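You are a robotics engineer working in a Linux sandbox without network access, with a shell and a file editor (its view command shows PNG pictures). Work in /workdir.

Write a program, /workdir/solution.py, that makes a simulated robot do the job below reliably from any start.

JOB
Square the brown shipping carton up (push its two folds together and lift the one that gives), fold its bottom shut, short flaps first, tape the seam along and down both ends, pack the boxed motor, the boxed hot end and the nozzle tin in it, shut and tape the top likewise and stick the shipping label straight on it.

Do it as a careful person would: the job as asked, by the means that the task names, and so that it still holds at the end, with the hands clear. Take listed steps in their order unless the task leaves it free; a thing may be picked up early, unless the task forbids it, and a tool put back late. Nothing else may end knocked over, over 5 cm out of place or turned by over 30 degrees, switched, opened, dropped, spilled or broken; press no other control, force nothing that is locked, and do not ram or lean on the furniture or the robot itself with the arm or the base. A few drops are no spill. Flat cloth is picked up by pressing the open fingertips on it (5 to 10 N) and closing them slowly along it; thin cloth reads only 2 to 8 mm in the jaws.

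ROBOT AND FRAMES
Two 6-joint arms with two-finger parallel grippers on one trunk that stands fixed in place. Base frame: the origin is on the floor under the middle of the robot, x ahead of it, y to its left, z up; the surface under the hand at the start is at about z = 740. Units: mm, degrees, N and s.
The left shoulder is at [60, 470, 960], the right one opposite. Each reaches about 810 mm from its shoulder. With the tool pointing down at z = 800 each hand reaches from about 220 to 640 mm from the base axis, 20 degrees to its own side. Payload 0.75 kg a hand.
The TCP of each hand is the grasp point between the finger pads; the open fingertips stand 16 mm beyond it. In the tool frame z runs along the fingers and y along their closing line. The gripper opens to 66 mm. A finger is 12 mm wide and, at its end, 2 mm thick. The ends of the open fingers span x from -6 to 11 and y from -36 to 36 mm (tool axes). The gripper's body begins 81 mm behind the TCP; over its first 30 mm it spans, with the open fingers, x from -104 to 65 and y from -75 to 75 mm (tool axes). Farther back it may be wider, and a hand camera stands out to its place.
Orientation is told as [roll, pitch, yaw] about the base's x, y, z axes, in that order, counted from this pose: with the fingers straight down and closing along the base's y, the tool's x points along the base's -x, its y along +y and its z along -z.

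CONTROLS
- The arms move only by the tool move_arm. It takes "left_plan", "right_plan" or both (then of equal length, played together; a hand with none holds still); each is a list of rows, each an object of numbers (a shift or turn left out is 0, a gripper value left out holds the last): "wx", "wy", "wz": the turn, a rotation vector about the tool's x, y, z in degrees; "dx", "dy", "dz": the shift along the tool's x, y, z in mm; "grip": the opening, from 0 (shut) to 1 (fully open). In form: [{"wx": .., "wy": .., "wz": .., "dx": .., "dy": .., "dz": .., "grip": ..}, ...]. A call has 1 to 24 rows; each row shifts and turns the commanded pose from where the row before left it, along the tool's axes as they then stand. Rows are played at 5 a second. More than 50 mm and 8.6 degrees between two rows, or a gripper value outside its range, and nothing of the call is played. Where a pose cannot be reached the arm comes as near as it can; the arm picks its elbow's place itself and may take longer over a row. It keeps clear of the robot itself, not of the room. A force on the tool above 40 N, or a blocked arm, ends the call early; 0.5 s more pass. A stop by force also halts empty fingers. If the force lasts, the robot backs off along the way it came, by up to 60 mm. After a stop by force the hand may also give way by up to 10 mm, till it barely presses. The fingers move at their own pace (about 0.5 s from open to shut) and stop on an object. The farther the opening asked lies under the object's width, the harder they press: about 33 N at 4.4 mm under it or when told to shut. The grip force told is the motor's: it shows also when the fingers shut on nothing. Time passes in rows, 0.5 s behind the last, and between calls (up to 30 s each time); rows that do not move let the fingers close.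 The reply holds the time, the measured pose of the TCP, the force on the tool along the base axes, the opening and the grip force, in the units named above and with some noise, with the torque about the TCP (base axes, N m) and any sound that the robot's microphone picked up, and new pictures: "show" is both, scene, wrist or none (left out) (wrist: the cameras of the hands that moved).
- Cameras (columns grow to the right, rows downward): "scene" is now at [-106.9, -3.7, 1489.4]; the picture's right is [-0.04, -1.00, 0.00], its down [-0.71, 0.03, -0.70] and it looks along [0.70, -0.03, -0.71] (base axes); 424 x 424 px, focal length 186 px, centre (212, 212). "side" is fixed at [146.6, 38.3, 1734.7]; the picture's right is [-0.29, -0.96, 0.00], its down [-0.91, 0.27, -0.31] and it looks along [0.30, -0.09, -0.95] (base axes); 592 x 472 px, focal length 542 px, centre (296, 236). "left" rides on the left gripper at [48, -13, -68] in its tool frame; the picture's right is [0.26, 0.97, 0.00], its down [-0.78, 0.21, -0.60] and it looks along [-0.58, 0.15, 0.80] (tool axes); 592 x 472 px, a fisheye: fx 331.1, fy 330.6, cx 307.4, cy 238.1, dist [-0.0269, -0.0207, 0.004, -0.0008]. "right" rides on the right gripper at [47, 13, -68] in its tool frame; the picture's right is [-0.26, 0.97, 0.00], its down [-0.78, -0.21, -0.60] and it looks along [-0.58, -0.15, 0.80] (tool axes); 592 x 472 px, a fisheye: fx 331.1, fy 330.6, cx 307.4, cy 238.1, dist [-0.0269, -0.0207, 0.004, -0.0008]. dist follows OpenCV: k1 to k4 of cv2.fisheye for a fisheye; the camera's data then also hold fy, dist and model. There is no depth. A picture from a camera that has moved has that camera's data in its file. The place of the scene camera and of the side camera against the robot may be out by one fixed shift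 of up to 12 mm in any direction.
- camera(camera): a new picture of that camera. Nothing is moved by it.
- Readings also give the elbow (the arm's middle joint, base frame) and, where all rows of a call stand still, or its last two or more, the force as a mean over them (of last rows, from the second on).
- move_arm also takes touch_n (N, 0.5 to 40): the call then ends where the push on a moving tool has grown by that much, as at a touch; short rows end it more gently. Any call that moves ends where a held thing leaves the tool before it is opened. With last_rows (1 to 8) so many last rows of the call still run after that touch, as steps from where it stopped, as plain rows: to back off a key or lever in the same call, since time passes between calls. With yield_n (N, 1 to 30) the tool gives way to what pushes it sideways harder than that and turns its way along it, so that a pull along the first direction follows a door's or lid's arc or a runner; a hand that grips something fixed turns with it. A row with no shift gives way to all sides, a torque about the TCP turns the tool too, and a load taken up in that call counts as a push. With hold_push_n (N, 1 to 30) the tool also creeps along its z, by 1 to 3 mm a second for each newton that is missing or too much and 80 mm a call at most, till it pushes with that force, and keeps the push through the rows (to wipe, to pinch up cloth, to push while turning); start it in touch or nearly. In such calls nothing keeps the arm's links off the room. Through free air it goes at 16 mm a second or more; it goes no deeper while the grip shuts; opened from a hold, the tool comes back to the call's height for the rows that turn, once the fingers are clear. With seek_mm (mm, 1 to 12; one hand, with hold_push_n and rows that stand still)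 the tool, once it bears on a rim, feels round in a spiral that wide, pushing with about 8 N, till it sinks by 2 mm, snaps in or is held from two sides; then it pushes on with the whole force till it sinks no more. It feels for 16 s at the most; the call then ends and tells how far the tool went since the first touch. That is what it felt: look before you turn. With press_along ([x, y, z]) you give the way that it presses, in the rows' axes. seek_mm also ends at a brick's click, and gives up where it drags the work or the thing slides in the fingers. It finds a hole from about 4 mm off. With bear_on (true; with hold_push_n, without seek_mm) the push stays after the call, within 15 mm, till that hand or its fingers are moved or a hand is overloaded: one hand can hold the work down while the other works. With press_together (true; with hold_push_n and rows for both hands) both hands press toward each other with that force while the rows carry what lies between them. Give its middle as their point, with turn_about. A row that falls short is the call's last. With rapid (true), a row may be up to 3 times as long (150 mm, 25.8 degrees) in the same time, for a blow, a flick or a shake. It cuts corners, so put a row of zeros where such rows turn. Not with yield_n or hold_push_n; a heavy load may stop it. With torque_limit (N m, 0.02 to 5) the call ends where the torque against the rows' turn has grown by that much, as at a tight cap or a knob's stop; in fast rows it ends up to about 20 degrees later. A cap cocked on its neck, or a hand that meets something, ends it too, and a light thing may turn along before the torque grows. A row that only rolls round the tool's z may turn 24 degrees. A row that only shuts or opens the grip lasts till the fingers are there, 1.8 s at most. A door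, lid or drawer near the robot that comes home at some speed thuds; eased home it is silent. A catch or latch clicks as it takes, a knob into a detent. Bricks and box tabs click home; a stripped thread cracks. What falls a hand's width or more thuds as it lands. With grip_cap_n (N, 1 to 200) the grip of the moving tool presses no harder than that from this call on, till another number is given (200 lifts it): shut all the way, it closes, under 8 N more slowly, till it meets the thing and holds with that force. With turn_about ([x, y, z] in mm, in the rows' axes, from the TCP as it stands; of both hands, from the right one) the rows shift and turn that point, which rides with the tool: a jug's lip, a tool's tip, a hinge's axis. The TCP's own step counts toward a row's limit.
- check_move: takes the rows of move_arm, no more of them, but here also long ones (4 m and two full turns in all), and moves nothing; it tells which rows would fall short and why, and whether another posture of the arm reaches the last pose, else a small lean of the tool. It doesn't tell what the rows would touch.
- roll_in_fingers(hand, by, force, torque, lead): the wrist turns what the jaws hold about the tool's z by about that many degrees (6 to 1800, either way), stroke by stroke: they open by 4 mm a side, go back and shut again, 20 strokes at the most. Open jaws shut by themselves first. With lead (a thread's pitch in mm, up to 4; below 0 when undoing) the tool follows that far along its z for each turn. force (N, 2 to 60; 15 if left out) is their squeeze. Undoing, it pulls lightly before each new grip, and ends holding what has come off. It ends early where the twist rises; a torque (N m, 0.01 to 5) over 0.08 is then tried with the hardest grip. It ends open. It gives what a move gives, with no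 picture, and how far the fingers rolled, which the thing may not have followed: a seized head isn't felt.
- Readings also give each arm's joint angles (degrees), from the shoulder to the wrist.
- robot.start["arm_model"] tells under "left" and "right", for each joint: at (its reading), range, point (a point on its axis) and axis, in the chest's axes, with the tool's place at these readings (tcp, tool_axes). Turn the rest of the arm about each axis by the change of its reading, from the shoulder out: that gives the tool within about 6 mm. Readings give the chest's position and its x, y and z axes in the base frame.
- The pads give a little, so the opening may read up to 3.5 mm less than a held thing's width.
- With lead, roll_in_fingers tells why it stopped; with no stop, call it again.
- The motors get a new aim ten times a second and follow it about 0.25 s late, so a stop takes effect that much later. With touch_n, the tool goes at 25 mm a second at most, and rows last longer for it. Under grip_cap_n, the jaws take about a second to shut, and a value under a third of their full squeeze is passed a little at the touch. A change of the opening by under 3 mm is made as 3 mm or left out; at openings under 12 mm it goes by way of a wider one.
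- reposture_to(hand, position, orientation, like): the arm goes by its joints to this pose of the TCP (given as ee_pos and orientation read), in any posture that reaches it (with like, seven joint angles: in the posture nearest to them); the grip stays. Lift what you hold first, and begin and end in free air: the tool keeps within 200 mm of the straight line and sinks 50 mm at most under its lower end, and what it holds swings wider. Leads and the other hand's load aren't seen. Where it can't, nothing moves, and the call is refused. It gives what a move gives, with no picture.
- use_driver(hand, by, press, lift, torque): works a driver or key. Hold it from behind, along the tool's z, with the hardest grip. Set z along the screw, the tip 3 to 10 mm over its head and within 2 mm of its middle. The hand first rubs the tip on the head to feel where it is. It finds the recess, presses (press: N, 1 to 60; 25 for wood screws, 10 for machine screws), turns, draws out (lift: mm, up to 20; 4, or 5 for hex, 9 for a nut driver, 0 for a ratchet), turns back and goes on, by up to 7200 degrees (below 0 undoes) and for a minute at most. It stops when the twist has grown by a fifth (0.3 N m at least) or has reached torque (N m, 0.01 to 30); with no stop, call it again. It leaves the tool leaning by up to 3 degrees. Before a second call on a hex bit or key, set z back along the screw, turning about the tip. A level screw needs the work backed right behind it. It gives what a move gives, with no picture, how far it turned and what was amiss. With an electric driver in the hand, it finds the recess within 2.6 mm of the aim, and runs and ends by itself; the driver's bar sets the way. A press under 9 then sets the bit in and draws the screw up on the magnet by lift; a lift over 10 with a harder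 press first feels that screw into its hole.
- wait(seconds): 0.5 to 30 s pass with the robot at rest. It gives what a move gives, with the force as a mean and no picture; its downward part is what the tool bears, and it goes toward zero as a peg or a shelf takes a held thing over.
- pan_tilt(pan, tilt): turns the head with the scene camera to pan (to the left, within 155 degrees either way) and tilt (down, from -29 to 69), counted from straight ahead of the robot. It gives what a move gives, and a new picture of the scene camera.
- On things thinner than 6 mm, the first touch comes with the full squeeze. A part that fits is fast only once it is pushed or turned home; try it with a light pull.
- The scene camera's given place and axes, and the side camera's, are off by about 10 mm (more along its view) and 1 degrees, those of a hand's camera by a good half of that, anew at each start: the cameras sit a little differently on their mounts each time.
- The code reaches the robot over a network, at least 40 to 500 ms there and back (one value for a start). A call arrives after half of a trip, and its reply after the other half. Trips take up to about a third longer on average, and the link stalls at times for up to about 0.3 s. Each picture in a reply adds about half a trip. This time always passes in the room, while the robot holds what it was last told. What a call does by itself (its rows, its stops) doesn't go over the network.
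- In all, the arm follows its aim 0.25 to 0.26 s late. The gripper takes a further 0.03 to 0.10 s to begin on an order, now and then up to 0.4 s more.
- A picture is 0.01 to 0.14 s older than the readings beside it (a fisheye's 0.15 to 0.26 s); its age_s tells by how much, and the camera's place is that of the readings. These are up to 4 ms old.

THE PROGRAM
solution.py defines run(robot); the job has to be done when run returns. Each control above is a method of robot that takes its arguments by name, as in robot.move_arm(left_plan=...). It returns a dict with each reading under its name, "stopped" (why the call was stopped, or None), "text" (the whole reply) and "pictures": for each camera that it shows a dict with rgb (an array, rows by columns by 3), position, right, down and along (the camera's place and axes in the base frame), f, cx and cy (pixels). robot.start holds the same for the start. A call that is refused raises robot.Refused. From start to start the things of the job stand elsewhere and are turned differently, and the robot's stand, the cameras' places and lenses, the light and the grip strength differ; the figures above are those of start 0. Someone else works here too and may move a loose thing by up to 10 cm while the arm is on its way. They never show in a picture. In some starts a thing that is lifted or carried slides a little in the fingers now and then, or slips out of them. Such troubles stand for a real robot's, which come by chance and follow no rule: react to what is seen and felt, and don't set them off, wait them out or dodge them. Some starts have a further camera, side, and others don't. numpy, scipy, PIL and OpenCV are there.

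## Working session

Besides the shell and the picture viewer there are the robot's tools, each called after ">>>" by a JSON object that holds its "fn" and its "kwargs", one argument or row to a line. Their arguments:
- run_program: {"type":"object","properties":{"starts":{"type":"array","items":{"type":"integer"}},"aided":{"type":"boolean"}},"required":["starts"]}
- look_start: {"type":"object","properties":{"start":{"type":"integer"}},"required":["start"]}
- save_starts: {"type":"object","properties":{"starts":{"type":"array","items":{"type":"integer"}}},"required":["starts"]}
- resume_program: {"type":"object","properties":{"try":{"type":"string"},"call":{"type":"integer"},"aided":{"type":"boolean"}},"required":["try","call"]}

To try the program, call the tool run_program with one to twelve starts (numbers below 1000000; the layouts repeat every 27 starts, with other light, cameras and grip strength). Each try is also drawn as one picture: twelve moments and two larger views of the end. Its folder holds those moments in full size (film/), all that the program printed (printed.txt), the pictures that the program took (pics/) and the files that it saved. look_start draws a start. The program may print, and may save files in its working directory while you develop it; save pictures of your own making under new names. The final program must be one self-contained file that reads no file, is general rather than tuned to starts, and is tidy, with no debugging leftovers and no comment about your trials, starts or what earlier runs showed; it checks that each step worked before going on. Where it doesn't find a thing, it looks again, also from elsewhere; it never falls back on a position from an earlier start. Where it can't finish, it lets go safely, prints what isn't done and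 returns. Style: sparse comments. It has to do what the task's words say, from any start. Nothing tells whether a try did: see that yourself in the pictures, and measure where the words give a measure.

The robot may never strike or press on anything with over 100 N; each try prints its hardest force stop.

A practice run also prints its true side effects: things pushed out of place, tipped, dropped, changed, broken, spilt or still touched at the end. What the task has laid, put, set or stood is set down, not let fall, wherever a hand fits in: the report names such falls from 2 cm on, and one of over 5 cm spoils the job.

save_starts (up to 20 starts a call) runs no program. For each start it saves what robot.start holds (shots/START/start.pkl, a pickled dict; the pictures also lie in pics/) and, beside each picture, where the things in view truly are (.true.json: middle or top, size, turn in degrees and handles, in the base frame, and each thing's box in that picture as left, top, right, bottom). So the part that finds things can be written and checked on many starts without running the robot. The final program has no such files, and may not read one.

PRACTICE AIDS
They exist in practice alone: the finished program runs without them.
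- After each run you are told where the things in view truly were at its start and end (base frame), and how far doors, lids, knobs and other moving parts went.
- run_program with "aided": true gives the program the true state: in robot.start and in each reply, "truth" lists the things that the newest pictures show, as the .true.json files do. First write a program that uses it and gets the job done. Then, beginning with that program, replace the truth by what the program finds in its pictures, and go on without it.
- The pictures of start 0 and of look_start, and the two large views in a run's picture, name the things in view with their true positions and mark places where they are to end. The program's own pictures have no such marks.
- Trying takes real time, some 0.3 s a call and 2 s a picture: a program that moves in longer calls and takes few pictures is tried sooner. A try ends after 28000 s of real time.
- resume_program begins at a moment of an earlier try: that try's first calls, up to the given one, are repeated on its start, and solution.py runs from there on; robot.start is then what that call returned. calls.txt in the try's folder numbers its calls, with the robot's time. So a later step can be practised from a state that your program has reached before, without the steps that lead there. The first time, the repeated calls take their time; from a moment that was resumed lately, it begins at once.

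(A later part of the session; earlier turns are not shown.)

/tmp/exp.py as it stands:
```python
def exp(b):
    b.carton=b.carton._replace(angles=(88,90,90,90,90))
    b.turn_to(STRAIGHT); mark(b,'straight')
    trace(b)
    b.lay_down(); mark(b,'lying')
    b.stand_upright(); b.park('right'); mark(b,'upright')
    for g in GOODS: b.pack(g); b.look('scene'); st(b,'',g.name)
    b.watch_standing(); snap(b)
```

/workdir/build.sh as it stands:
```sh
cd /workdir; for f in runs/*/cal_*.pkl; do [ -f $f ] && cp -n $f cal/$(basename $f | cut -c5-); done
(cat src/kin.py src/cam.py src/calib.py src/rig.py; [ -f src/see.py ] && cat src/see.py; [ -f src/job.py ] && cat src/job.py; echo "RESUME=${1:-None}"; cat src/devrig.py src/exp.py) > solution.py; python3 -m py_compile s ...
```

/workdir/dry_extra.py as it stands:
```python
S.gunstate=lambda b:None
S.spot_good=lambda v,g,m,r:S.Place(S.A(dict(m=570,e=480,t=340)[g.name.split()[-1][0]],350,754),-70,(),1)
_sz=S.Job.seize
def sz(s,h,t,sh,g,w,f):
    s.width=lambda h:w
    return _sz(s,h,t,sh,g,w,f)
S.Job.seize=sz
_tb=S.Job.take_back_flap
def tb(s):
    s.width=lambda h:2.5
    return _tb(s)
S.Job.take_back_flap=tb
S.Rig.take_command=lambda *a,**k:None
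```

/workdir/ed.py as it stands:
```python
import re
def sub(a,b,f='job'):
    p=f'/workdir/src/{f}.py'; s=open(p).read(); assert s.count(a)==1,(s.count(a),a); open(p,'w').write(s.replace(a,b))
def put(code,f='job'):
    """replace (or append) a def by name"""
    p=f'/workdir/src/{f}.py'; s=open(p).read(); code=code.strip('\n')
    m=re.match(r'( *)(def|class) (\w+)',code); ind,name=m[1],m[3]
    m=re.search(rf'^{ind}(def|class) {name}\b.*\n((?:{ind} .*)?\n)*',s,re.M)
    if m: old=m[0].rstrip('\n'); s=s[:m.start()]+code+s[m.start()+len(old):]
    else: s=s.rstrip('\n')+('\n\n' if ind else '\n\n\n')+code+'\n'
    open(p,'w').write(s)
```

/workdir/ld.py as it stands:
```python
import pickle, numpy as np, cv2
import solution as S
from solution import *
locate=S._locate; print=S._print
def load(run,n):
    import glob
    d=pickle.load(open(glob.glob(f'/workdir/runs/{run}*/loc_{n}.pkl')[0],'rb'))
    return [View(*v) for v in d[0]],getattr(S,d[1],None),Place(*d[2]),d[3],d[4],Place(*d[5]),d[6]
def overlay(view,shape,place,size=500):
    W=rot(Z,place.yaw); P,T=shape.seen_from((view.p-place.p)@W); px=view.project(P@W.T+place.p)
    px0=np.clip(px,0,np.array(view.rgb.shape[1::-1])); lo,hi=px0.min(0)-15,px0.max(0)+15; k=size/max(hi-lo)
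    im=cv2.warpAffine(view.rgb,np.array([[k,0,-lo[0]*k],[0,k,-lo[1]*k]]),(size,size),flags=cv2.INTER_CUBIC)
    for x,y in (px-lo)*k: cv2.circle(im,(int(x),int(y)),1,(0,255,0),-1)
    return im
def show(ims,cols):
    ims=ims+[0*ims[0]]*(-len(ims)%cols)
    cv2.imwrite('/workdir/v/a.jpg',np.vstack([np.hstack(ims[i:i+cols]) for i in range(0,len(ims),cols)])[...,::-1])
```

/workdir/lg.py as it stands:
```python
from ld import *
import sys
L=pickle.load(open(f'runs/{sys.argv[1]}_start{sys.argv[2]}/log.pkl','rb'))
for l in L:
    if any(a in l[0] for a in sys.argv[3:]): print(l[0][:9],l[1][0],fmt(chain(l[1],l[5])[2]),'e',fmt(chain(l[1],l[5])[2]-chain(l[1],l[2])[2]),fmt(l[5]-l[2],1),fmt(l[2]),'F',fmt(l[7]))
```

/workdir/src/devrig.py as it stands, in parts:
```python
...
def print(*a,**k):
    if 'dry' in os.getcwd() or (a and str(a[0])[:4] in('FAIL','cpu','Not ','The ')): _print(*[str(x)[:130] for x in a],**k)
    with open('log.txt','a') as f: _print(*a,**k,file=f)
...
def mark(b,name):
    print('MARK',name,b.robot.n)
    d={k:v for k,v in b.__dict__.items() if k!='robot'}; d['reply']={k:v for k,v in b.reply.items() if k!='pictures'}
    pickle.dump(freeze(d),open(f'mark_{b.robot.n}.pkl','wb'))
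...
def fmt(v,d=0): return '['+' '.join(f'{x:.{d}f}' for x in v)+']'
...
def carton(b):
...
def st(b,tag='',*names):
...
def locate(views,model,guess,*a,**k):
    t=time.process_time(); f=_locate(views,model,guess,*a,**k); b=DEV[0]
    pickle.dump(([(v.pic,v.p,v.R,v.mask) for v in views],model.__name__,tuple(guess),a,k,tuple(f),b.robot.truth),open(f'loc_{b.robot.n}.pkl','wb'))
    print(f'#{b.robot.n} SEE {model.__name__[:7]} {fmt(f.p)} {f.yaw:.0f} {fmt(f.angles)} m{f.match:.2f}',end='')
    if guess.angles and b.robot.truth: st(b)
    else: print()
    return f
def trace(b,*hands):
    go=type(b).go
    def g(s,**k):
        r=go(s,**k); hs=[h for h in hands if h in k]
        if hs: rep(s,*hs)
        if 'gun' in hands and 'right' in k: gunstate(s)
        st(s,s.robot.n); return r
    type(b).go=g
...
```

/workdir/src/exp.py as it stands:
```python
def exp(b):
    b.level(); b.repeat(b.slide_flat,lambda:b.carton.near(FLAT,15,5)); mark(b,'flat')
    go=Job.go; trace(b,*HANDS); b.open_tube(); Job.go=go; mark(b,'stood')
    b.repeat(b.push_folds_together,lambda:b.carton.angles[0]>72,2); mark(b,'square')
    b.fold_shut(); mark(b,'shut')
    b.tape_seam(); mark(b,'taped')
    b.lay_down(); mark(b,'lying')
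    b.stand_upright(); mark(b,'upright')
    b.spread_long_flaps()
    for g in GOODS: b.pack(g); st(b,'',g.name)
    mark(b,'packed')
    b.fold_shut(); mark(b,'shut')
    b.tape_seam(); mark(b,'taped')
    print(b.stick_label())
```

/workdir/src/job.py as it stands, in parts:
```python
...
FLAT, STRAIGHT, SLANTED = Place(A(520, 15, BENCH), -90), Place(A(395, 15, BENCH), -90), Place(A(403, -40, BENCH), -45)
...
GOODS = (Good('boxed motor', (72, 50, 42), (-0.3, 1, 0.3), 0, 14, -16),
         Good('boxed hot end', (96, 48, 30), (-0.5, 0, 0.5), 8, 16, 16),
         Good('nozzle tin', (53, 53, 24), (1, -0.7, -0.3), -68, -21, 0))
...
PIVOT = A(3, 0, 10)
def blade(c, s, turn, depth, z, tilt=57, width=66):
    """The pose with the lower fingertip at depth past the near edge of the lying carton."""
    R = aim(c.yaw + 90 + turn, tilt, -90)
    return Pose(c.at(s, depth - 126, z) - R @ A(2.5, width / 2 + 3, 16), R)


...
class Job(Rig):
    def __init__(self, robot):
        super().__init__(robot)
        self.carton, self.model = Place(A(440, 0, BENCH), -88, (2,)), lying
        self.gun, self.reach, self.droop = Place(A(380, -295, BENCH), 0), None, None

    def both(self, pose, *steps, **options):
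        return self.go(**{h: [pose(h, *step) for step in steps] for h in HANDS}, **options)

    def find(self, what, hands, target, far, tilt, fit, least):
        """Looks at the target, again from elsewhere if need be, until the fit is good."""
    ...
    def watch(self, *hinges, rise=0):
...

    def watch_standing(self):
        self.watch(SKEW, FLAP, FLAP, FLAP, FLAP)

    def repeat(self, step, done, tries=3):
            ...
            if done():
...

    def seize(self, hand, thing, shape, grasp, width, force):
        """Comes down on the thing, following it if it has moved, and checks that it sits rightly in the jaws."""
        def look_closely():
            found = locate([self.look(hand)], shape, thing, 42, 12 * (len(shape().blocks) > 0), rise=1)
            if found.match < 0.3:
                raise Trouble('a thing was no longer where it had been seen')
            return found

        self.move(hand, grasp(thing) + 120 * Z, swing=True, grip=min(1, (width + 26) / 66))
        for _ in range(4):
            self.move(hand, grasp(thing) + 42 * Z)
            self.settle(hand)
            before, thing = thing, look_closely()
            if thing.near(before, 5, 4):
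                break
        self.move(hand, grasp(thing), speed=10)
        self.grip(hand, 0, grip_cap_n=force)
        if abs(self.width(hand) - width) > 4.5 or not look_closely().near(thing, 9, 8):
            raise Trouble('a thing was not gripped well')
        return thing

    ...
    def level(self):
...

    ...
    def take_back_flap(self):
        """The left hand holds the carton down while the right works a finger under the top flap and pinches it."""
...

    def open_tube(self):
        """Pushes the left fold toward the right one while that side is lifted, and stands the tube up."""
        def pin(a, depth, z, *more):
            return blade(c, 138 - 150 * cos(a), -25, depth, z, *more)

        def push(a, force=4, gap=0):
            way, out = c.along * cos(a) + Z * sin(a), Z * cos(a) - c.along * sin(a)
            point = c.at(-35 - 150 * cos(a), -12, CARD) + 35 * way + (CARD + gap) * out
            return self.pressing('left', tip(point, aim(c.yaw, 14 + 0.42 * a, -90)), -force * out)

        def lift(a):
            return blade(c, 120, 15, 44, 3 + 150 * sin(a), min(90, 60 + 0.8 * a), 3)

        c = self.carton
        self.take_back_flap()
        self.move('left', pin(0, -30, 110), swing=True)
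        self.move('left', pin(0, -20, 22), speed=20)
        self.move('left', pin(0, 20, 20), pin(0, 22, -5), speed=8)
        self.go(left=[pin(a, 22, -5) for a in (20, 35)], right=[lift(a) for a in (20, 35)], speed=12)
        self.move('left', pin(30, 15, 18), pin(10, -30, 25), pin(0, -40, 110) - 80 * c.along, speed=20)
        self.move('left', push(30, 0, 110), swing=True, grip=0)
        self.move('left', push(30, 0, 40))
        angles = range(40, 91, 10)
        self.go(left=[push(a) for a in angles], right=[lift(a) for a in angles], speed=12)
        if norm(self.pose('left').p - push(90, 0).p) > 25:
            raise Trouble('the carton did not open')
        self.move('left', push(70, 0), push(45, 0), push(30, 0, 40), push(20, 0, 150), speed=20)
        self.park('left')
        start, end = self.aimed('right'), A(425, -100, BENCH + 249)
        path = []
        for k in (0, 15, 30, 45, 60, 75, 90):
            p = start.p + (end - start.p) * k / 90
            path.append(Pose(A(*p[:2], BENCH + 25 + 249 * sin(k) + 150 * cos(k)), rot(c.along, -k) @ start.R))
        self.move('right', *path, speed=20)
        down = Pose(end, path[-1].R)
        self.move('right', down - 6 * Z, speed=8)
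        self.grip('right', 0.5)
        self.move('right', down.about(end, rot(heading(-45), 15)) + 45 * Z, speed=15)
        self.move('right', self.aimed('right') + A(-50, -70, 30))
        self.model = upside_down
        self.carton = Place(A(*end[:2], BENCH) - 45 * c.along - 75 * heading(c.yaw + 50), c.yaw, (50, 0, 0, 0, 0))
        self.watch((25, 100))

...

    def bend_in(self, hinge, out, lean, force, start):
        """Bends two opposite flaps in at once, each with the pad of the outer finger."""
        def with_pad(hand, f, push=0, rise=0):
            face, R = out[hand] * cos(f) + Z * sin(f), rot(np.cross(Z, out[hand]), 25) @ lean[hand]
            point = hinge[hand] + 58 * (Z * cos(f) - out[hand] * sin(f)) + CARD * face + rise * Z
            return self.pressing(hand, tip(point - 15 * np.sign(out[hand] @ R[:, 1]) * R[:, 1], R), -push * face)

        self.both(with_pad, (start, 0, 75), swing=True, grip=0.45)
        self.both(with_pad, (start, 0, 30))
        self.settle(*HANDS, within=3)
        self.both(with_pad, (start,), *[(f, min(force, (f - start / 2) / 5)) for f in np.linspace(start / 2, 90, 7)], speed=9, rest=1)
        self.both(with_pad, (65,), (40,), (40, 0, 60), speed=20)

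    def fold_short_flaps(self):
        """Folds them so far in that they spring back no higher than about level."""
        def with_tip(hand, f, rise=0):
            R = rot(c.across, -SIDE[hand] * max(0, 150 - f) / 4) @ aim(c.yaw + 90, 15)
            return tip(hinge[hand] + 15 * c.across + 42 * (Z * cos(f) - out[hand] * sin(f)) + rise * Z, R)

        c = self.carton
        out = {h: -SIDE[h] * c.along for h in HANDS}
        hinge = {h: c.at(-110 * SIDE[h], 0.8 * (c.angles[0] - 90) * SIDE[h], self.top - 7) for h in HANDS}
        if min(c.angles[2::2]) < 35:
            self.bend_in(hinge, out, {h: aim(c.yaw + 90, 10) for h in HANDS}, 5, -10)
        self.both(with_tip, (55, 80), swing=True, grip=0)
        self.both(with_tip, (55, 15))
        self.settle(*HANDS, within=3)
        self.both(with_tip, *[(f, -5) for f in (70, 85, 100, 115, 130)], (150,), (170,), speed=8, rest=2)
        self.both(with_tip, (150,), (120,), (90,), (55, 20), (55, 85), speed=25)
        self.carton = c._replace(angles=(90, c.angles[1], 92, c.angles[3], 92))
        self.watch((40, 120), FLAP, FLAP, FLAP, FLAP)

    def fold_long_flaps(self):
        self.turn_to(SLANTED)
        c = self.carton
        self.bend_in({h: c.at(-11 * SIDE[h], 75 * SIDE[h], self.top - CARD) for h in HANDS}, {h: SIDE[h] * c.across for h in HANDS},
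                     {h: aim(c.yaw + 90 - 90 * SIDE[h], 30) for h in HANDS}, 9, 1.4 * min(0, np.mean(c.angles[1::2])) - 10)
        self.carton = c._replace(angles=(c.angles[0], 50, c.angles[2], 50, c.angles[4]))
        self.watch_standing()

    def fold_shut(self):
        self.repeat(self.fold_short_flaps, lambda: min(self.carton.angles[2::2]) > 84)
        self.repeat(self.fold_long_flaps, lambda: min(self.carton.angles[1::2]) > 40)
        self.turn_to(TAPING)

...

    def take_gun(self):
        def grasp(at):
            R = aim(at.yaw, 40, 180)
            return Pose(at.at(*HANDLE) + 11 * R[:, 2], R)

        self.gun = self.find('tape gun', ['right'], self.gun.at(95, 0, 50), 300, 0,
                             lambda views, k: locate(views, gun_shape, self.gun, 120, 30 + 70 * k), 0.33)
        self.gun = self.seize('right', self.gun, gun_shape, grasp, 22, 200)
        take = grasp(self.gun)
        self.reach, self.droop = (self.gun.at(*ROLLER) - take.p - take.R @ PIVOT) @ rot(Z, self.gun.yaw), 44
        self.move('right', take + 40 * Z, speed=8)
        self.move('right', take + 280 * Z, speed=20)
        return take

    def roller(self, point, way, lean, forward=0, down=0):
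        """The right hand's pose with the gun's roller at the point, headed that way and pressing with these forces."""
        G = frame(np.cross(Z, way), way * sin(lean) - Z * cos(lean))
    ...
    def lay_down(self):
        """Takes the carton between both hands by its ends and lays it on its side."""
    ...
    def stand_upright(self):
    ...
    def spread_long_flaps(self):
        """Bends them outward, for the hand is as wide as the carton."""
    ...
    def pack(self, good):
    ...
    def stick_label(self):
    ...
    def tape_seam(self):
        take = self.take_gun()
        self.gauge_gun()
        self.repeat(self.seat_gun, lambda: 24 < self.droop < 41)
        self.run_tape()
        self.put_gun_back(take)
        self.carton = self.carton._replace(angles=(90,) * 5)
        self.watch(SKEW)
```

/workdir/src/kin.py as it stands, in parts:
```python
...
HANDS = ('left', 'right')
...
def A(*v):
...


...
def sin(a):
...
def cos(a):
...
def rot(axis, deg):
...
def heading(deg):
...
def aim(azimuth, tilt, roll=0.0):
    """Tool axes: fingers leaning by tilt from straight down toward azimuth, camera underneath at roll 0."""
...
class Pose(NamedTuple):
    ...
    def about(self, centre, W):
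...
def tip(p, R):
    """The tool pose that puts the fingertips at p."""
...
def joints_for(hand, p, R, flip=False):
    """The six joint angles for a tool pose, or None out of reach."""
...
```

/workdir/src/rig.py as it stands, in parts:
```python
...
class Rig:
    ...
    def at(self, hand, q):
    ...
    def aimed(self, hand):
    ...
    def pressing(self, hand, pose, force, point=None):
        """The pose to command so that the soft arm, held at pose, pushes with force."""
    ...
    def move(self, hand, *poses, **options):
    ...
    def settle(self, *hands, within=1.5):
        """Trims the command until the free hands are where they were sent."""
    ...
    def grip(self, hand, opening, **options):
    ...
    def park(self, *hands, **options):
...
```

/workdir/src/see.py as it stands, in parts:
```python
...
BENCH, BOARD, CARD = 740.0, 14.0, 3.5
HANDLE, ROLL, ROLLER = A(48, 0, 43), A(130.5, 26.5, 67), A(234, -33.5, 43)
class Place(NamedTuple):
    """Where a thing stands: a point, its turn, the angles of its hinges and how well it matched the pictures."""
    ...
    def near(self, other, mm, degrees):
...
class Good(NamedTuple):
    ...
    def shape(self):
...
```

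```bash
cd /workdir; cat > /tmp/t.py <<'E'
from ld import *
import json,glob
L=[];R=[]
for s in range(27):
    T={}
    for f in glob.glob(f'shots/{s}/pics/*.true.json'):
        d=json.load(open(f)); d=d if isinstance(d,list) else d.get('things',d)
        for t in d: T[t['name']]=t
    b=T.get('order board')
    if b:
        if s==0: print(b)
        c=A(*b['centre']); sz=b['size']; P=Place(c,b['yaw'])
        pts=np.array([P.at(sz[0]/2,t) for t in np.linspace(-sz[1]/2,sz[1]/2,100)])
        m=(pts[:,0]>440)&(pts[:,0]<530); L.append(round(pts[m,1].min()))
    g=T.get('red tape gun')
    if g and g.get('handles'):
        h=A(*g['handles'][0]); P=Place(h-rot(Z,g['yaw'])@HANDLE,g['yaw']); r=P.at(*ROLL); R.append((round(r[1]+54),round(r[0])))
print(sorted(L)); print(sorted(R)[::-1][:8])
E
./py /tmp/t.py; tail -12 runs/094_start5/log.txt | cut -c1-200; echo; grep -A14 'MARK stood' runs/094_start9/log.txt | cut -c1-200;  ./py lg.py 094 9 fold_short bend_in
```

```text
{'name': 'order board', 'centre': [435.0, 330.0, 747.0], 'size': [150.0, 280.0, 14.0], 'yaw': -100.0, 'tilt': 0, 'foot_top_z': [740.0, 754.0], 'box': [231, 14, 436, 247]}
[213, 237, 238, 239, 240, 240, 241, 242, 242, 245, 246, 246, 249, 250, 252, 253, 253, 258, 258, 259, 260, 263, 269, 269, 277, 279, 281]
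[(-190, 448), (-192, 462), (-194, 487), (-201, 488), (-201, 433), (-203, 495), (-206, 482), (-207, 480)]
#130 SEE held_gu [-16 14 -0] 4 [] m0.32
  TEXT 141 heard: rip, rip
  TEXT 143 heard: rip, rip
  TEXT 146 heard: rip, rip, rip, rip
  TEXT 147 heard: rip
  TEXT 149 heard: rip, rip
  TEXT 151 heard: snap
STOP 158 stopped in row 8 (right hand): the force on the tool passed its limit at 48 N (the readings are
  TEXT 158 stops so far: 1, the hardest at 48 N
FAIL Trouble('an arm was stopped in row 8 (right hand): the force on the tool passed its limit at 48 N (the readings are from after the stop); the commanded pose is now the measured one') ['exp:1288',
MARK end 158
cpu 48

MARK stood 55
  resync 67 right
#70 SEE upside_ [395 14 740] -90 [86 0 0 0 0] m0.29 T  bb=-4 ft=2 a=86 c[396 14 866] l-90/0 hz-1.00
MARK square 70
#84 SEE upside_ [391 12 740] -93 [88 -2 96 -5 94] m0.33 T  bb=-4 lb=94 rb=95 a=87 c[393 12 866] l-93/-0 hz-1.00
#93 SEE upside_ [400 -39 740] -44 [88 -2 88 -5 83] m0.40 T  bb=-4 lb=83 rb=88 a=87 c[403 -39 866] l-44/-0 hz-1.00
STOP 98 stopped in row 21 (left hand): the arm was blocked (hand on something outside); the commanded p
  TEXT 98 stops so far: 1
FAIL Trouble('an arm was stopped in row 21 (left hand): the arm was blocked (hand on something outside); the commanded pose is now the measured one') ['exp:1287', 'fold_shut:948', 'repeat:750', 'fold_
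MARK end 98
cpu 34
bend_in l [392 131 1063] e [-0 0 -2] [-0.0 0.1 0.2 0.1 -0.0 -0.0] [41 6 85 13 65 39] F [-7 5 -4]
bend_in r [396 -103 1064] e [-1 -0 -2] [-0.1 0.1 0.1 0.2 0.2 0.1] [43 11 79 11 66 44] F [-7 -6 -4]
bend_in l [391 132 1019] e [-1 1 -1] [-0.1 -0.1 0.3 0.4 0.1 -0.6] [41 7 93 14 57 37] F [-0 -1 3]
bend_in r [397 -103 1018] e [0 -1 -2] [-0.1 0.2 0.1 -0.0 -0.1 0.2] [43 11 87 12 57 42] F [1 1 4]
bend_in l [391 64 931] e [1 2 3] [-0.2 -0.5 0.4 0.0 -0.3 -0.3] [48 21 90 13 45 42] F [2 -0 8]
bend_in r [399 -39 929] e [4 -5 2] [-0.7 -0.4 0.4 0.1 -0.1 -0.8] [50 26 83 10 47 47] F [1 1 6]
bend_in l [392 85 1035] e [-0 2 -5] [0.0 0.1 0.7 -0.4 -0.2 0.4] [46 13 81 11 62 44] F [1 -1 -5]
bend_in r [399 -55 1035] e [1 -1 -5] [-0.1 0.6 -0.1 -0.3 0.3 0.1] [48 18 74 10 63 48] F [0 1 -6]
fold_shor l [407 97 1026] e [1 0 -6] [-0.3 0.4 0.5 0.5 -0.5 -0.4] [45 12 85 7 56 46] F [9 -8 2]
fold_shor r [413 -69 1024] e [2 -1 -7] [-0.4 0.7 0.2 0.3 -0.1 -0.4] [47 16 78 5 58 50] F [10 11 2]
fold_shor l [405 98 963] e [-1 2 -4] [-0.3 0.1 0.6 0.7 -0.4 -0.5] [45 14 94 8 45 44] F [0 1 4]
fold_shor r [412 -70 965] e [2 -2 -1] [-0.4 0.1 0.0 0.3 0.0 -0.3] [47 19 87 5 47 48] F [1 0 4]
fold_shor l [399 102 892] e [-7 -15 5] [1.6 -0.2 -0.5 0.2 -0.9 0.5] [50 26 88 -14 57 56] F [8 -18 1]
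fold_shor r [401 -75 889] e [-10 13 1] [1.6 -0.1 -0.0 0.2 -0.9 0.5] [52 31 80 -14 60 58] F [8 19 2]
fold_shor l [406 97 1036] e [0 0 -0] [-0.1 0.1 -0.1 -0.1 0.2 0.2] [45 12 84 6 57 46] F [1 -0 -6]
fold_shor r [412 -69 1032] e [1 -1 -5] [-0.3 0.3 0.3 0.2 -0.3 -0.1] [47 16 77 5 59 50] F [1 2 -5]
bend_in l [448 35 1062] e [-1 -0 -4] [-0.0 -0.1 0.9 0.4 -0.6 -0.3] [40 26 61 26 65 -2] F [-10 9 -4]
bend_in r [353 -112 1065] e [-0 0 -1] [0.1 0.0 0.1 -0.3 -0.2 0.1] [37 7 89 36 69 -114] F [-7 -6 -2]
bend_in l [447 37 1017] e [-1 1 -4] [-0.0 -0.2 1.1 0.2 -0.7 -0.4] [40 26 69 28 57 -7] F [2 -1 5]
bend_in r [351 -114 1019] e [-2 -2 -2] [-0.1 -0.3 0.7 0.1 -0.1 -0.1] [37 8 96 38 62 -120] F [1 1 3]
```

```bash
cd /workdir; ./py lg.py 094 5 seize take_gun put_gun run_tape | grep ' r ' | cut -c1-150; sed -n '150,160p' runs/094_start5/calls.txt | cut -c1-160; grep 'SEE gun\|held_gu' runs/094_start5/log.txt; ls runs/094_start5/film
```

```text
seize r [440 -323 892] e [-2 -1 -4] [0.1 0.3 0.4 -0.8 0.0 0.4] [28 3 131 -61 17 -102] F [8 4 -4]
seize r [439 -324 818] e [-3 -1 0] [0.1 -0.4 0.6 0.3 0.1 0.3] [28 16 134 -119 17 -42] F [1 -0 2]
seize r [439 -322 773] e [-1 1 -2] [0.1 0.4 -0.1 -0.2 -0.3 -0.6] [28 24 135 -138 22 -22] F [-3 -1 7]
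take_gun r [435 -324 806] e [-5 -1 -9] [0.1 1.1 0.2 -0.5 -0.3 -0.4] [28 16 135 -121 17 -40] F [7 5 -11]
take_gun r [439 -321 1047] e [-0 2 -8] [0.2 1.0 0.2 0.2 0.1 -1.1] [28 -13 114 -21 43 -146] F [3 2 -10]
put_gun_b r [437 -324 1016] e [-2 -1 -10] [0.1 0.7 0.7 -0.0 -0.0 -0.4] [28 -11 118 -24 38 -143] F [8 5 -3]
put_gun_b r [436 -327 817] e [-4 -4 -4] [-0.3 0.1 0.6 0.2 -0.3 -0.2] [28 15 135 -118 16 -43] F [1 0 -1]
150 349.8 s move_arm
151 354.4 s move_arm
152 356.2 s move_arm
153 360.8 s move_arm
154 363.8 s move_arm
155 369.5 s move_arm
156 372.3 s move_arm
157 374.9 s move_arm
158 377.5 s move_arm
#112 SEE gun_sha [387 -327 740] 5 [] m0.61
#119 SEE gun_sha [385 -328 740] 5 [] m0.81
#122 SEE gun_sha [392 -326 735] 7 [] m0.51
#130 SEE held_gu [-16 14 -0] 4 [] m0.32
00_0s.png
01_20s.png
02_37s.png
03_63s.png
04_89s.png
05_114s.png
06_146s.png
07_178s.png
08_211s.png
09_255s.png
10_308s.png
11_378s.png
```

```bash
cd /workdir && ./py lg.py 094 5 grip seat_gun gauge | grep ' r ' | cut -c1-150; grep 'SEE held' runs/093_start*/log.txt; ./py lg.py 093 5 seize put_gun| grep ' r '; ./py lg.py 093 6 seize put_gun| grep ' r '; cat > /tmp/t.py <<'E'
from ld import *
v,m,g,a,k,f,T=load('094_start5',112)
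for t in T:
    if 'feeder' in t['name'] or 'gun' in t['name'] or 'label' in t['name']: print({k:t[k] for k in t if k!='box'})
im=cv2.imread('runs/094_start5/film/11_378s.png'); print(im.shape)
h,w=im.shape[:2]
a=cv2.resize(im[int(h*.33):int(h*.63),int(w*.5):int(w*.9)],(630,472),interpolation=cv2.INTER_CUBIC)
cv2.imwrite('v/a.jpg',np.hstack([v[0].rgb[...,::-1],a]))
E
./py /tmp/t.py
```

```text
grip r [430 -97 1001] e [5 3 17] [-0.4 -0.9 -1.3 0.7 -0.2 -0.6] [41 26 69 11 75 -50] F [-1 -0 -0]
grip r [440 -322 773] e [0 0 -2] [0.1 0.6 -0.1 -0.6 0.3 0.1] [28 24 135 -138 22 -22] F [-4 -2 4]
gauge_gun r [565 -153 1131] e [-1 0 -9] [-0.0 0.3 0.7 0.2 0.2 0.4] [26 23 54 22 62 -31] F [-13 -6 -10]
runs/093_start5/log.txt:#131 SEE held_gu [-13 14 0] 5 [] m0.32
runs/093_start6/log.txt:#133 SEE held_gu [-15 15 -1] -6 [] m0.32
runs/093_start6/log.txt:#143 SEE held_gu [-17 13 1] 0 [] m0.37
seize r [440 -324 895] e [-2 -2 -2] [-0.2 -0.1 0.2 1.5 0.1 -1.8] [28 2 131 -61 17 -102] F [8 4 -3]
seize r [440 -324 820] e [-3 -2 2] [0.0 -0.7 0.4 2.3 -0.1 -2.0] [28 16 134 -118 17 -43] F [2 -1 3]
seize r [437 -324 773] e [-3 -1 -3] [-0.0 0.3 0.5 -1.3 0.4 1.6] [28 24 135 -138 22 -22] F [-4 -2 5]
put_gun_b r [437 -325 1017] e [-2 -2 -9] [-0.2 0.6 0.4 0.8 0.5 -1.5] [28 -12 118 -24 38 -143] F [11 5 -4]
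put_gun_b r [436 -328 818] e [-3 -5 -3] [-0.4 -0.1 0.4 2.0 -0.2 -2.6] [28 15 135 -118 16 -43] F [1 -1 -0]
put_gun_b r [437 -329 779] e [-3 -6 3] [-0.4 -1.0 0.8 1.5 -0.3 -1.6] [28 24 135 -138 22 -22] F [-25 -5 26]
put_gun_b r [439 -327 905] e [-1 -4 -0] [-0.4 -0.2 0.0 1.7 0.5 -2.0] [28 1 131 -55 18 -108] F [3 1 -4]
seize r [422 -266 891] e [-1 -1 -3] [-0.0 0.2 0.3 -0.4 -0.0 -0.1] [41 6 127 -61 29 -88] F [5 6 -3]
seize r [421 -265 814] e [-2 -0 -2] [0.3 0.2 0.3 -0.3 0.2 0.3] [41 19 129 -91 25 -55] F [1 2 4]
seize r [422 -268 775] e [-0 -1 1] [-0.1 -0.2 0.3 -0.7 0.2 0.7] [41 27 129 -108 26 -37] F [-1 -2 5]
put_gun_b r [421 -266 1016] e [-1 1 -9] [0.2 1.0 0.1 0.3 0.4 -0.9] [41 -7 114 -35 46 -121] F [8 6 -5]
put_gun_b r [418 -267 816] e [-4 -1 -3] [0.2 0.1 0.5 0.2 -0.3 -0.4] [41 18 130 -91 25 -56] F [0 1 0]
put_gun_b r [422 -266 776] e [-1 1 0] [0.2 -0.1 -0.0 0.5 0.0 -0.9] [41 26 129 -107 26 -38] F [-7 -5 4]
put_gun_b r [422 -265 904] e [-0 1 -1] [0.1 0.2 -0.0 -0.2 -0.3 -0.5] [41 5 126 -58 29 -92] F [2 -0 -6]
{'name': 'shipping label', 'centre': [424.0, -455.0, 829.0], 'size': [76.0, 114.0, 0.0], 'yaw': -88.0, 'tilt': 0, 'foot_top_z': [828.0, 830.0]}
{'name': 'red tape gun', 'centre': [480.0, -303.0, 783.0], 'size': [307.0, 125.0, 58.0], 'yaw': 4.0, 'tilt': 0, 'foot_top_z': [754.0, 812.0], 'handles': [[388.0, -328.0, 783.0]]}
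{'name': 'label feeder', 'centre': [450.0, -454.0, 791.0], 'size': [120.0, 118.0, 75.0], 'yaw': -88.0, 'tilt': 0, 'foot_top_z': [754.0, 829.0]}
(400, 640, 3)
```

View /workdir/v/a.jpg

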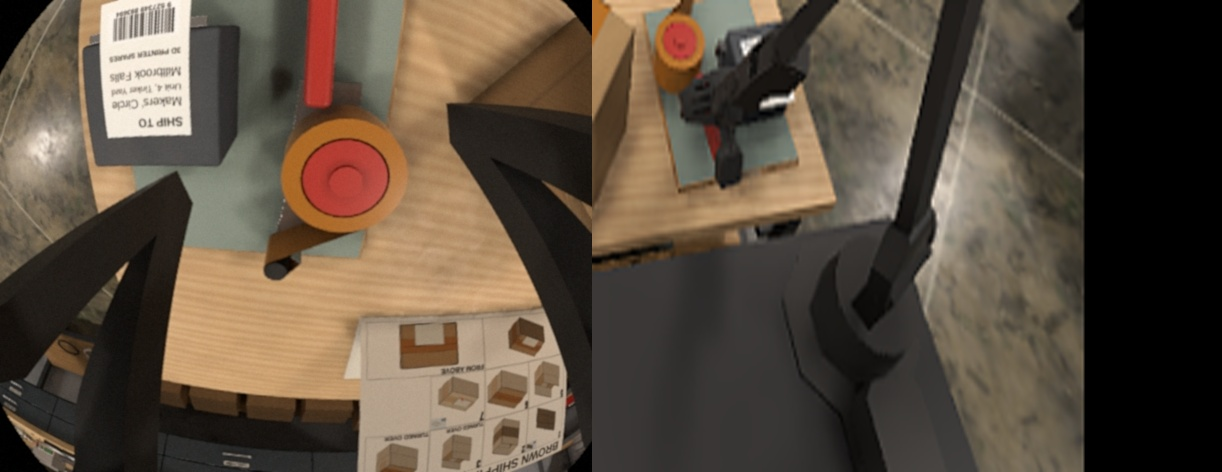

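```bash
cd /workdir && cat > /tmp/t.py <<'E'
from ld import *
import json,glob
o=[]
for s in range(27):
    T={}
    for f in glob.glob(f'shots/{s}/pics/*.true.json'):
        d=json.load(open(f)); d=d if isinstance(d,list) else d.get('things',d)
        for t in d: T[t['name']]=t
    g,l=T.get('red tape gun'),T.get('shipping label')
    if g and l and g.get('handles'):
        P=Place(A(*g['handles'][0][:2],740),g['yaw']); L=Place(A(*l['centre']),l['yaw']+90)
        corner=L.at(26-59,60); r=(corner-P.p)@rot(Z,P.yaw)
        o.append((round(r[1]),round(r[0]),round(L.yaw-P.yaw),s))
print(sorted(o))
c=STRAIGHT
for top in(105,179):
  for k in(-1,1):
    for roll in (0,180):
        print(top,k,roll,[fmt(joints_for('left',c.at(-86,k*(76.7-62*sin(f)),top-2+62*cos(f)),rot(c.along,k*f)@aim(c.yaw,88,roll))) for f in (-20,30,80)])
  print(fmt(joints_for('right',c.at(0,47,top-5),aim(0,0))))
for a in (0,30,60,90): print(a,fmt(joints_for('left',*tip(FLAT.at(-35-150*cos(a),-15,0),aim(-90,-10+.6*a)))))
E
./py /tmp/t.py
```

```text
[(-69, -6, -2, 7), (-69, -6, -2, 11), (-69, -6, -2, 21), (-69, -5, -2, 4), (-69, -5, -2, 6), (-69, -5, -2, 26), (-69, -4, -2, 19), (-68, -6, -2, 10), (-68, -6, -2, 22), (-68, -6, -2, 24), (-68, -5, -2, 0), (-68, -5, -2, 2), (-68, -5, -2, 3), (-68, -5, -2, 8), (-68, -5, -2, 16), (-68, -5, -2, 17), (-68, -5, -2, 23), (-68, -5, -2, 25), (-68, -4, -2, 1), (-68, -4, -2, 5), (-68, -4, -2, 9), (-68, -4, -2, 14), (-68, -4, -2, 15), (-68, -4, -2, 20), (-67, -4, -2, 12)]
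105 -1 0 ['[36 29 133 125 78 175]', '[30 34 122 116 77 -129]', '[27 45 113 114 80 -79]']
105 -1 180 ['[36 29 133 125 78 -5]', '[30 34 122 116 77 51]', '[27 45 113 114 80 101]']
105 1 0 ['[21 46 89 104 74 -117]', '[24 41 104 110 74 -177]', '[26 46 109 116 78 122]']
105 1 180 ['[21 46 89 104 74 63]', '[24 41 104 110 74 3]', '[26 46 109 116 78 -58]']Traceback (most recent call last):
  File "/tmp/t.py", line 20, in <module>
    print(fmt(joints_for('right',c.at(0,47,top-5),aim(0,0))))
          ~~~^^^^^^^^^^^^^^^^^^^^^^^^^^^^^^^^^^^^^^^^^^^^^^^
  File "/workdir/solution.py", line 1211, in fmt
    def fmt(v,d=0): return '['+' '.join(f'{x:.{d}f}' for x in v)+']'
                                                              ^
TypeError: 'NoneType' object is not iterable
```

```bash
cd /workdir; cat > /tmp/e.py <<'E'
from ed import *
put('''
    def open_tube(self):
        """Pushes the left fold toward the right one while that side is lifted."""
        def push(a, force=0, gap=0, rise=0):
            lean = 0.6 * a - 10
            pose = tip(c.at(-40 - 150 * cos(a) - gap, -12, 5 * abs(sin(lean)) + rise), aim(c.yaw, lean))
            return self.pressing('left', pose, force * (c.along - 0.4 * Z))

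        def lift(a, force=0):
            return self.pressing('right', blade(c, 130, 12, 36, max(28, 8 + 150 * sin(a)), min(90, 58 + 0.7 * a), 3), -force * c.along)

        c = self.carton
        self.take_back_flap()
        self.move('right', lift(0), speed=10)
        self.move('left', push(0, 0, 22, 80), swing=True, grip=0.7)
        self.move('left', push(0, 0, 22, 20))
        self.settle('left', within=3)
        self.move('left', push(0, 0, 22, -3), push(0, 3, 0, -1), speed=8)
        steps = (15, 6), (22, 7), (30, 7), (45, 6), (60, 5), (75, 4.5), (90, 4)
        self.go(left=[push(*step) for step in steps], right=[lift(*step) for step in steps], speed=9)
        self.go(left=[push(65, 0, 0, 6), push(40, 0, 0, 12), push(20, 0, 20, 150)], right=[lift(90)] * 3, speed=20)
        self.set_tube_down()

    def set_tube_down(self):
        c, start, end = self.carton, self.aimed('right'), A(425, -100, BENCH + 249)
        self.park('left')
        path = []
        for k in (0, 15, 30, 45, 60, 75, 90):
            p = start.p + (end - start.p) * k / 90
            path.append(Pose(A(*p[:2], BENCH + 25 + 249 * sin(k) + 150 * cos(k)), rot(c.along, -k) @ start.R))
        self.move('right', *path, speed=20)
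        down = Pose(end, path[-1].R)
        self.move('right', down - 6 * Z, speed=8)
        self.grip('right', 0.5)
        self.move('right', down.about(end, rot(heading(-45), 15)) + 45 * Z, speed=15)
        self.move('right', self.aimed('right') + A(-50, -70, 30))
        self.model = upside_down
        self.carton = Place(A(*end[:2], BENCH) - 45 * c.along - 75 * heading(c.yaw + 50), c.yaw, (50, 0, 0, 0, 0))
        self.watch((25, 100))
''')
put('''
    def bend_in(self, hinge, out, lean, force, start):
        """Bends two opposite flaps in at once, each with the pad of the outer finger."""
        def with_pad(hand, share, push=0, rise=0):
            f = np.interp(share, (-1, 0, 1), (min(start[hand], 1.4 * start[hand]) - 10, start[hand] - 5, 90))
            face, R = out[hand] * cos(f) + Z * sin(f), rot(np.cross(Z, out[hand]), 25) @ lean[hand]
            point = hinge[hand] + 58 * (Z * cos(f) - out[hand] * sin(f)) + CARD * face + rise * Z
            return self.pressing(hand, tip(point - 15 * np.sign(out[hand] @ R[:, 1]) * R[:, 1], R), -push * face)

        self.both(with_pad, (-1, 0, 75), swing=True, grip=0.45)
        self.both(with_pad, (-1, 0, 30))
        self.settle(*HANDS, within=3)
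        self.both(with_pad, (-1,), *[(share, min(force, 19 * share)) for share in np.linspace(0, 1, 7)], speed=9, rest=1)
        self.both(with_pad, (0.75,), (0.45,), (0.45, 0, 70), speed=20)
''')
sub("for h in HANDS}, 5, -10)","for h in HANDS}, 5, dict(left=c.angles[4], right=c.angles[2]))")
sub("9, 1.4 * min(0, np.mean(c.angles[1::2])) - 10)","9, dict(left=c.angles[3], right=c.angles[1]))")
sub('''    def fold_long_flaps(self):
''','''    def trap_short_flaps(self):
        """Holds both down with the flanks of the open right fingers while the left hand turns a long flap over them."""
        def pinch(f, back=0, rise=0):
            point = c.at(-86 - back, 76.7 - 62 * sin(f), self.top - 2 + 62 * cos(f) + rise)
            return Pose(point, rot(c.along, f) @ aim(c.yaw, 88, 180))

        c, f = self.carton, self.carton.angles[3]
        wedge = tip(c.p - 42 * heading(c.yaw + c.angles[0]) + (self.top - 26) * Z, aim(c.yaw + 90, 10, 180))
        self.go(left=pinch(f, 60, 70), right=wedge + 140 * Z, swing=True, grip=1)
        self.go(left=pinch(f, 60), right=wedge + 50 * Z)
        self.settle(*HANDS)
        self.go(left=pinch(f), right=wedge, speed=8)
        self.grip('left', 0)
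        self.move('left', *[pinch(a, 0, -2) for a in np.linspace(f + 15, 80, 5)], speed=20, rest=2)
        self.move('left', pinch(62), pinch(45), speed=25)
        self.grip('left', 0.25)
        self.go(left=pinch(45, 60), right=wedge + 140 * Z, speed=20)
        self.move('left', pinch(45, 70, 90))
        self.carton = c._replace(angles=(*c.angles[:3], 45, c.angles[4]))
        self.watch_standing()

    def fold_long_flaps(self):
''')
sub('''min(self.carton.angles[2::2]) > 84)
''','''min(self.carton.angles[2::2]) > 76)
        self.repeat(self.trap_short_flaps, lambda: self.carton.angles[3] > 30)
''')
put('''
    def take_gun(self):
        def grasp(at, aside=7):
            """A little aside, for the label feeder stands close by."""
            R = aim(at.yaw, 40, 180)
            return Pose(at.at(*HANDLE) + aside * at.across + 11 * R[:, 2], R)

        self.gun = self.find('tape gun', ['right'], self.gun.at(95, 0, 50), 300, 0,
                             lambda views, k: locate(views, gun_shape, self.gun, 120, 30 + 70 * k), 0.33)
        self.gun = self.seize('right', self.gun, gun_shape, grasp, 22, 200)
        take = grasp(self.gun, 0)
        self.gun_rest = self.gun_rest or grasp(self.gun, 18)
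        self.reach, self.droop = (self.gun.at(*ROLLER) - take.p - take.R @ PIVOT) @ rot(Z, self.gun.yaw), 44
        self.move('right', grasp(self.gun) + 40 * Z, speed=8)
        self.move('right', take + 280 * Z, speed=20)
''')
put('''
    def put_gun_back(self):
        self.move('right', self.gun_rest + 250 * Z, swing=True, speed=25)
        self.move('right', self.gun_rest + 45 * Z, speed=25)
        self.move('right', self.gun_rest + Z, speed=6)
        self.grip('right', 0.72)
        self.move('right', self.gun_rest + 130 * Z, speed=25)
''')
sub("take = self.take_gun()","self.take_gun()"); sub("self.put_gun_back(take)","self.put_gun_back()")
sub("self.gun, self.reach, self.droop = Place(A(380, -295, BENCH), 0), None, None","self.gun, self.gun_rest, self.reach, self.droop = Place(A(380, -295, BENCH), 0), None, None, None")
sub("near(thing, 9, 8)","near(thing, 14, 8)")
E
./py /tmp/e.py; cat > src/exp_all.py <<'E'
def traced(b,name,*hands):
    f=getattr(Job,name)
    def g(s,*a):
        go=Job.go; trace(s,*hands)
        try: return f(s,*a)
        finally: Job.go=go
    g.__name__=name; setattr(Job,name,g)
def exp(b):
    for n in ('open_tube','trap_short_flaps'): traced(b,n,*HANDS)
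    b.level(); b.repeat(b.slide_flat,lambda:b.carton.near(FLAT,15,5)); mark(b,'flat')
    b.open_tube(); mark(b,'stood')
    b.repeat(b.push_folds_together,lambda:b.carton.angles[0]>72,2); mark(b,'square')
    b.fold_shut(); mark(b,'shut')
    b.tape_seam(); mark(b,'taped')
    b.lay_down(); mark(b,'lying')
    b.stand_upright(); mark(b,'upright')
    b.spread_long_flaps()
    for g in GOODS: b.pack(g); st(b,'',g.name)
    mark(b,'packed')
    b.fold_shut(); mark(b,'shut')
    b.tape_seam(); mark(b,'taped')
    print(b.stick_label())
E
cp src/exp_all.py src/exp.py; sh build.sh; ./py dry.py
```

```text
FAIL Trouble('the right hand cannot reach [ 348.   15. 1048.]') ['exp:1315', 'fold_shut:966', 'repeat:750', 'g:1307', 'trap_short_flaps:943', 'go:371', 'leg:391', 'reach:387']
cpu 1
dry ok
```

```bash
cd /workdir && cat > /tmp/e.py <<'E'
from ed import *
sub('''        c, f = self.carton, self.carton.angles[3]
        wedge = tip(c.p - 42 * heading(c.yaw + c.angles[0]) + (self.top - 26) * Z, aim(c.yaw + 90, 10, 180))
''','''        def wedge(z, lean=14):
            return tip(c.p - 40 * heading(c.yaw + c.angles[0]) + (self.top + z) * Z, aim(c.yaw + 90, lean, 180))

        c, f = self.carton, self.carton.angles[3]
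''')
sub("pinch(f, 60, 70), right=wedge + 140 * Z","pinch(f, 60, 70), right=wedge(105, 32)")
sub("right=wedge + 50 * Z","right=wedge(24)")
sub("right=wedge, speed","right=wedge(-26), speed")
sub('''right=wedge + 140 * Z, speed=20)
        self.move('left', pinch(45, 70, 90))''','''right=wedge(24), speed=20)
        self.go(left=pinch(45, 70, 90), right=wedge(105, 32))''')
E
./py /tmp/e.py; sh build.sh; ./py dry.py
```

```text
WARN turn_carton:891 right 1 [262 -222 1003] [51 14 127 36 12 -48]
True
cpu 1
dry ok
```

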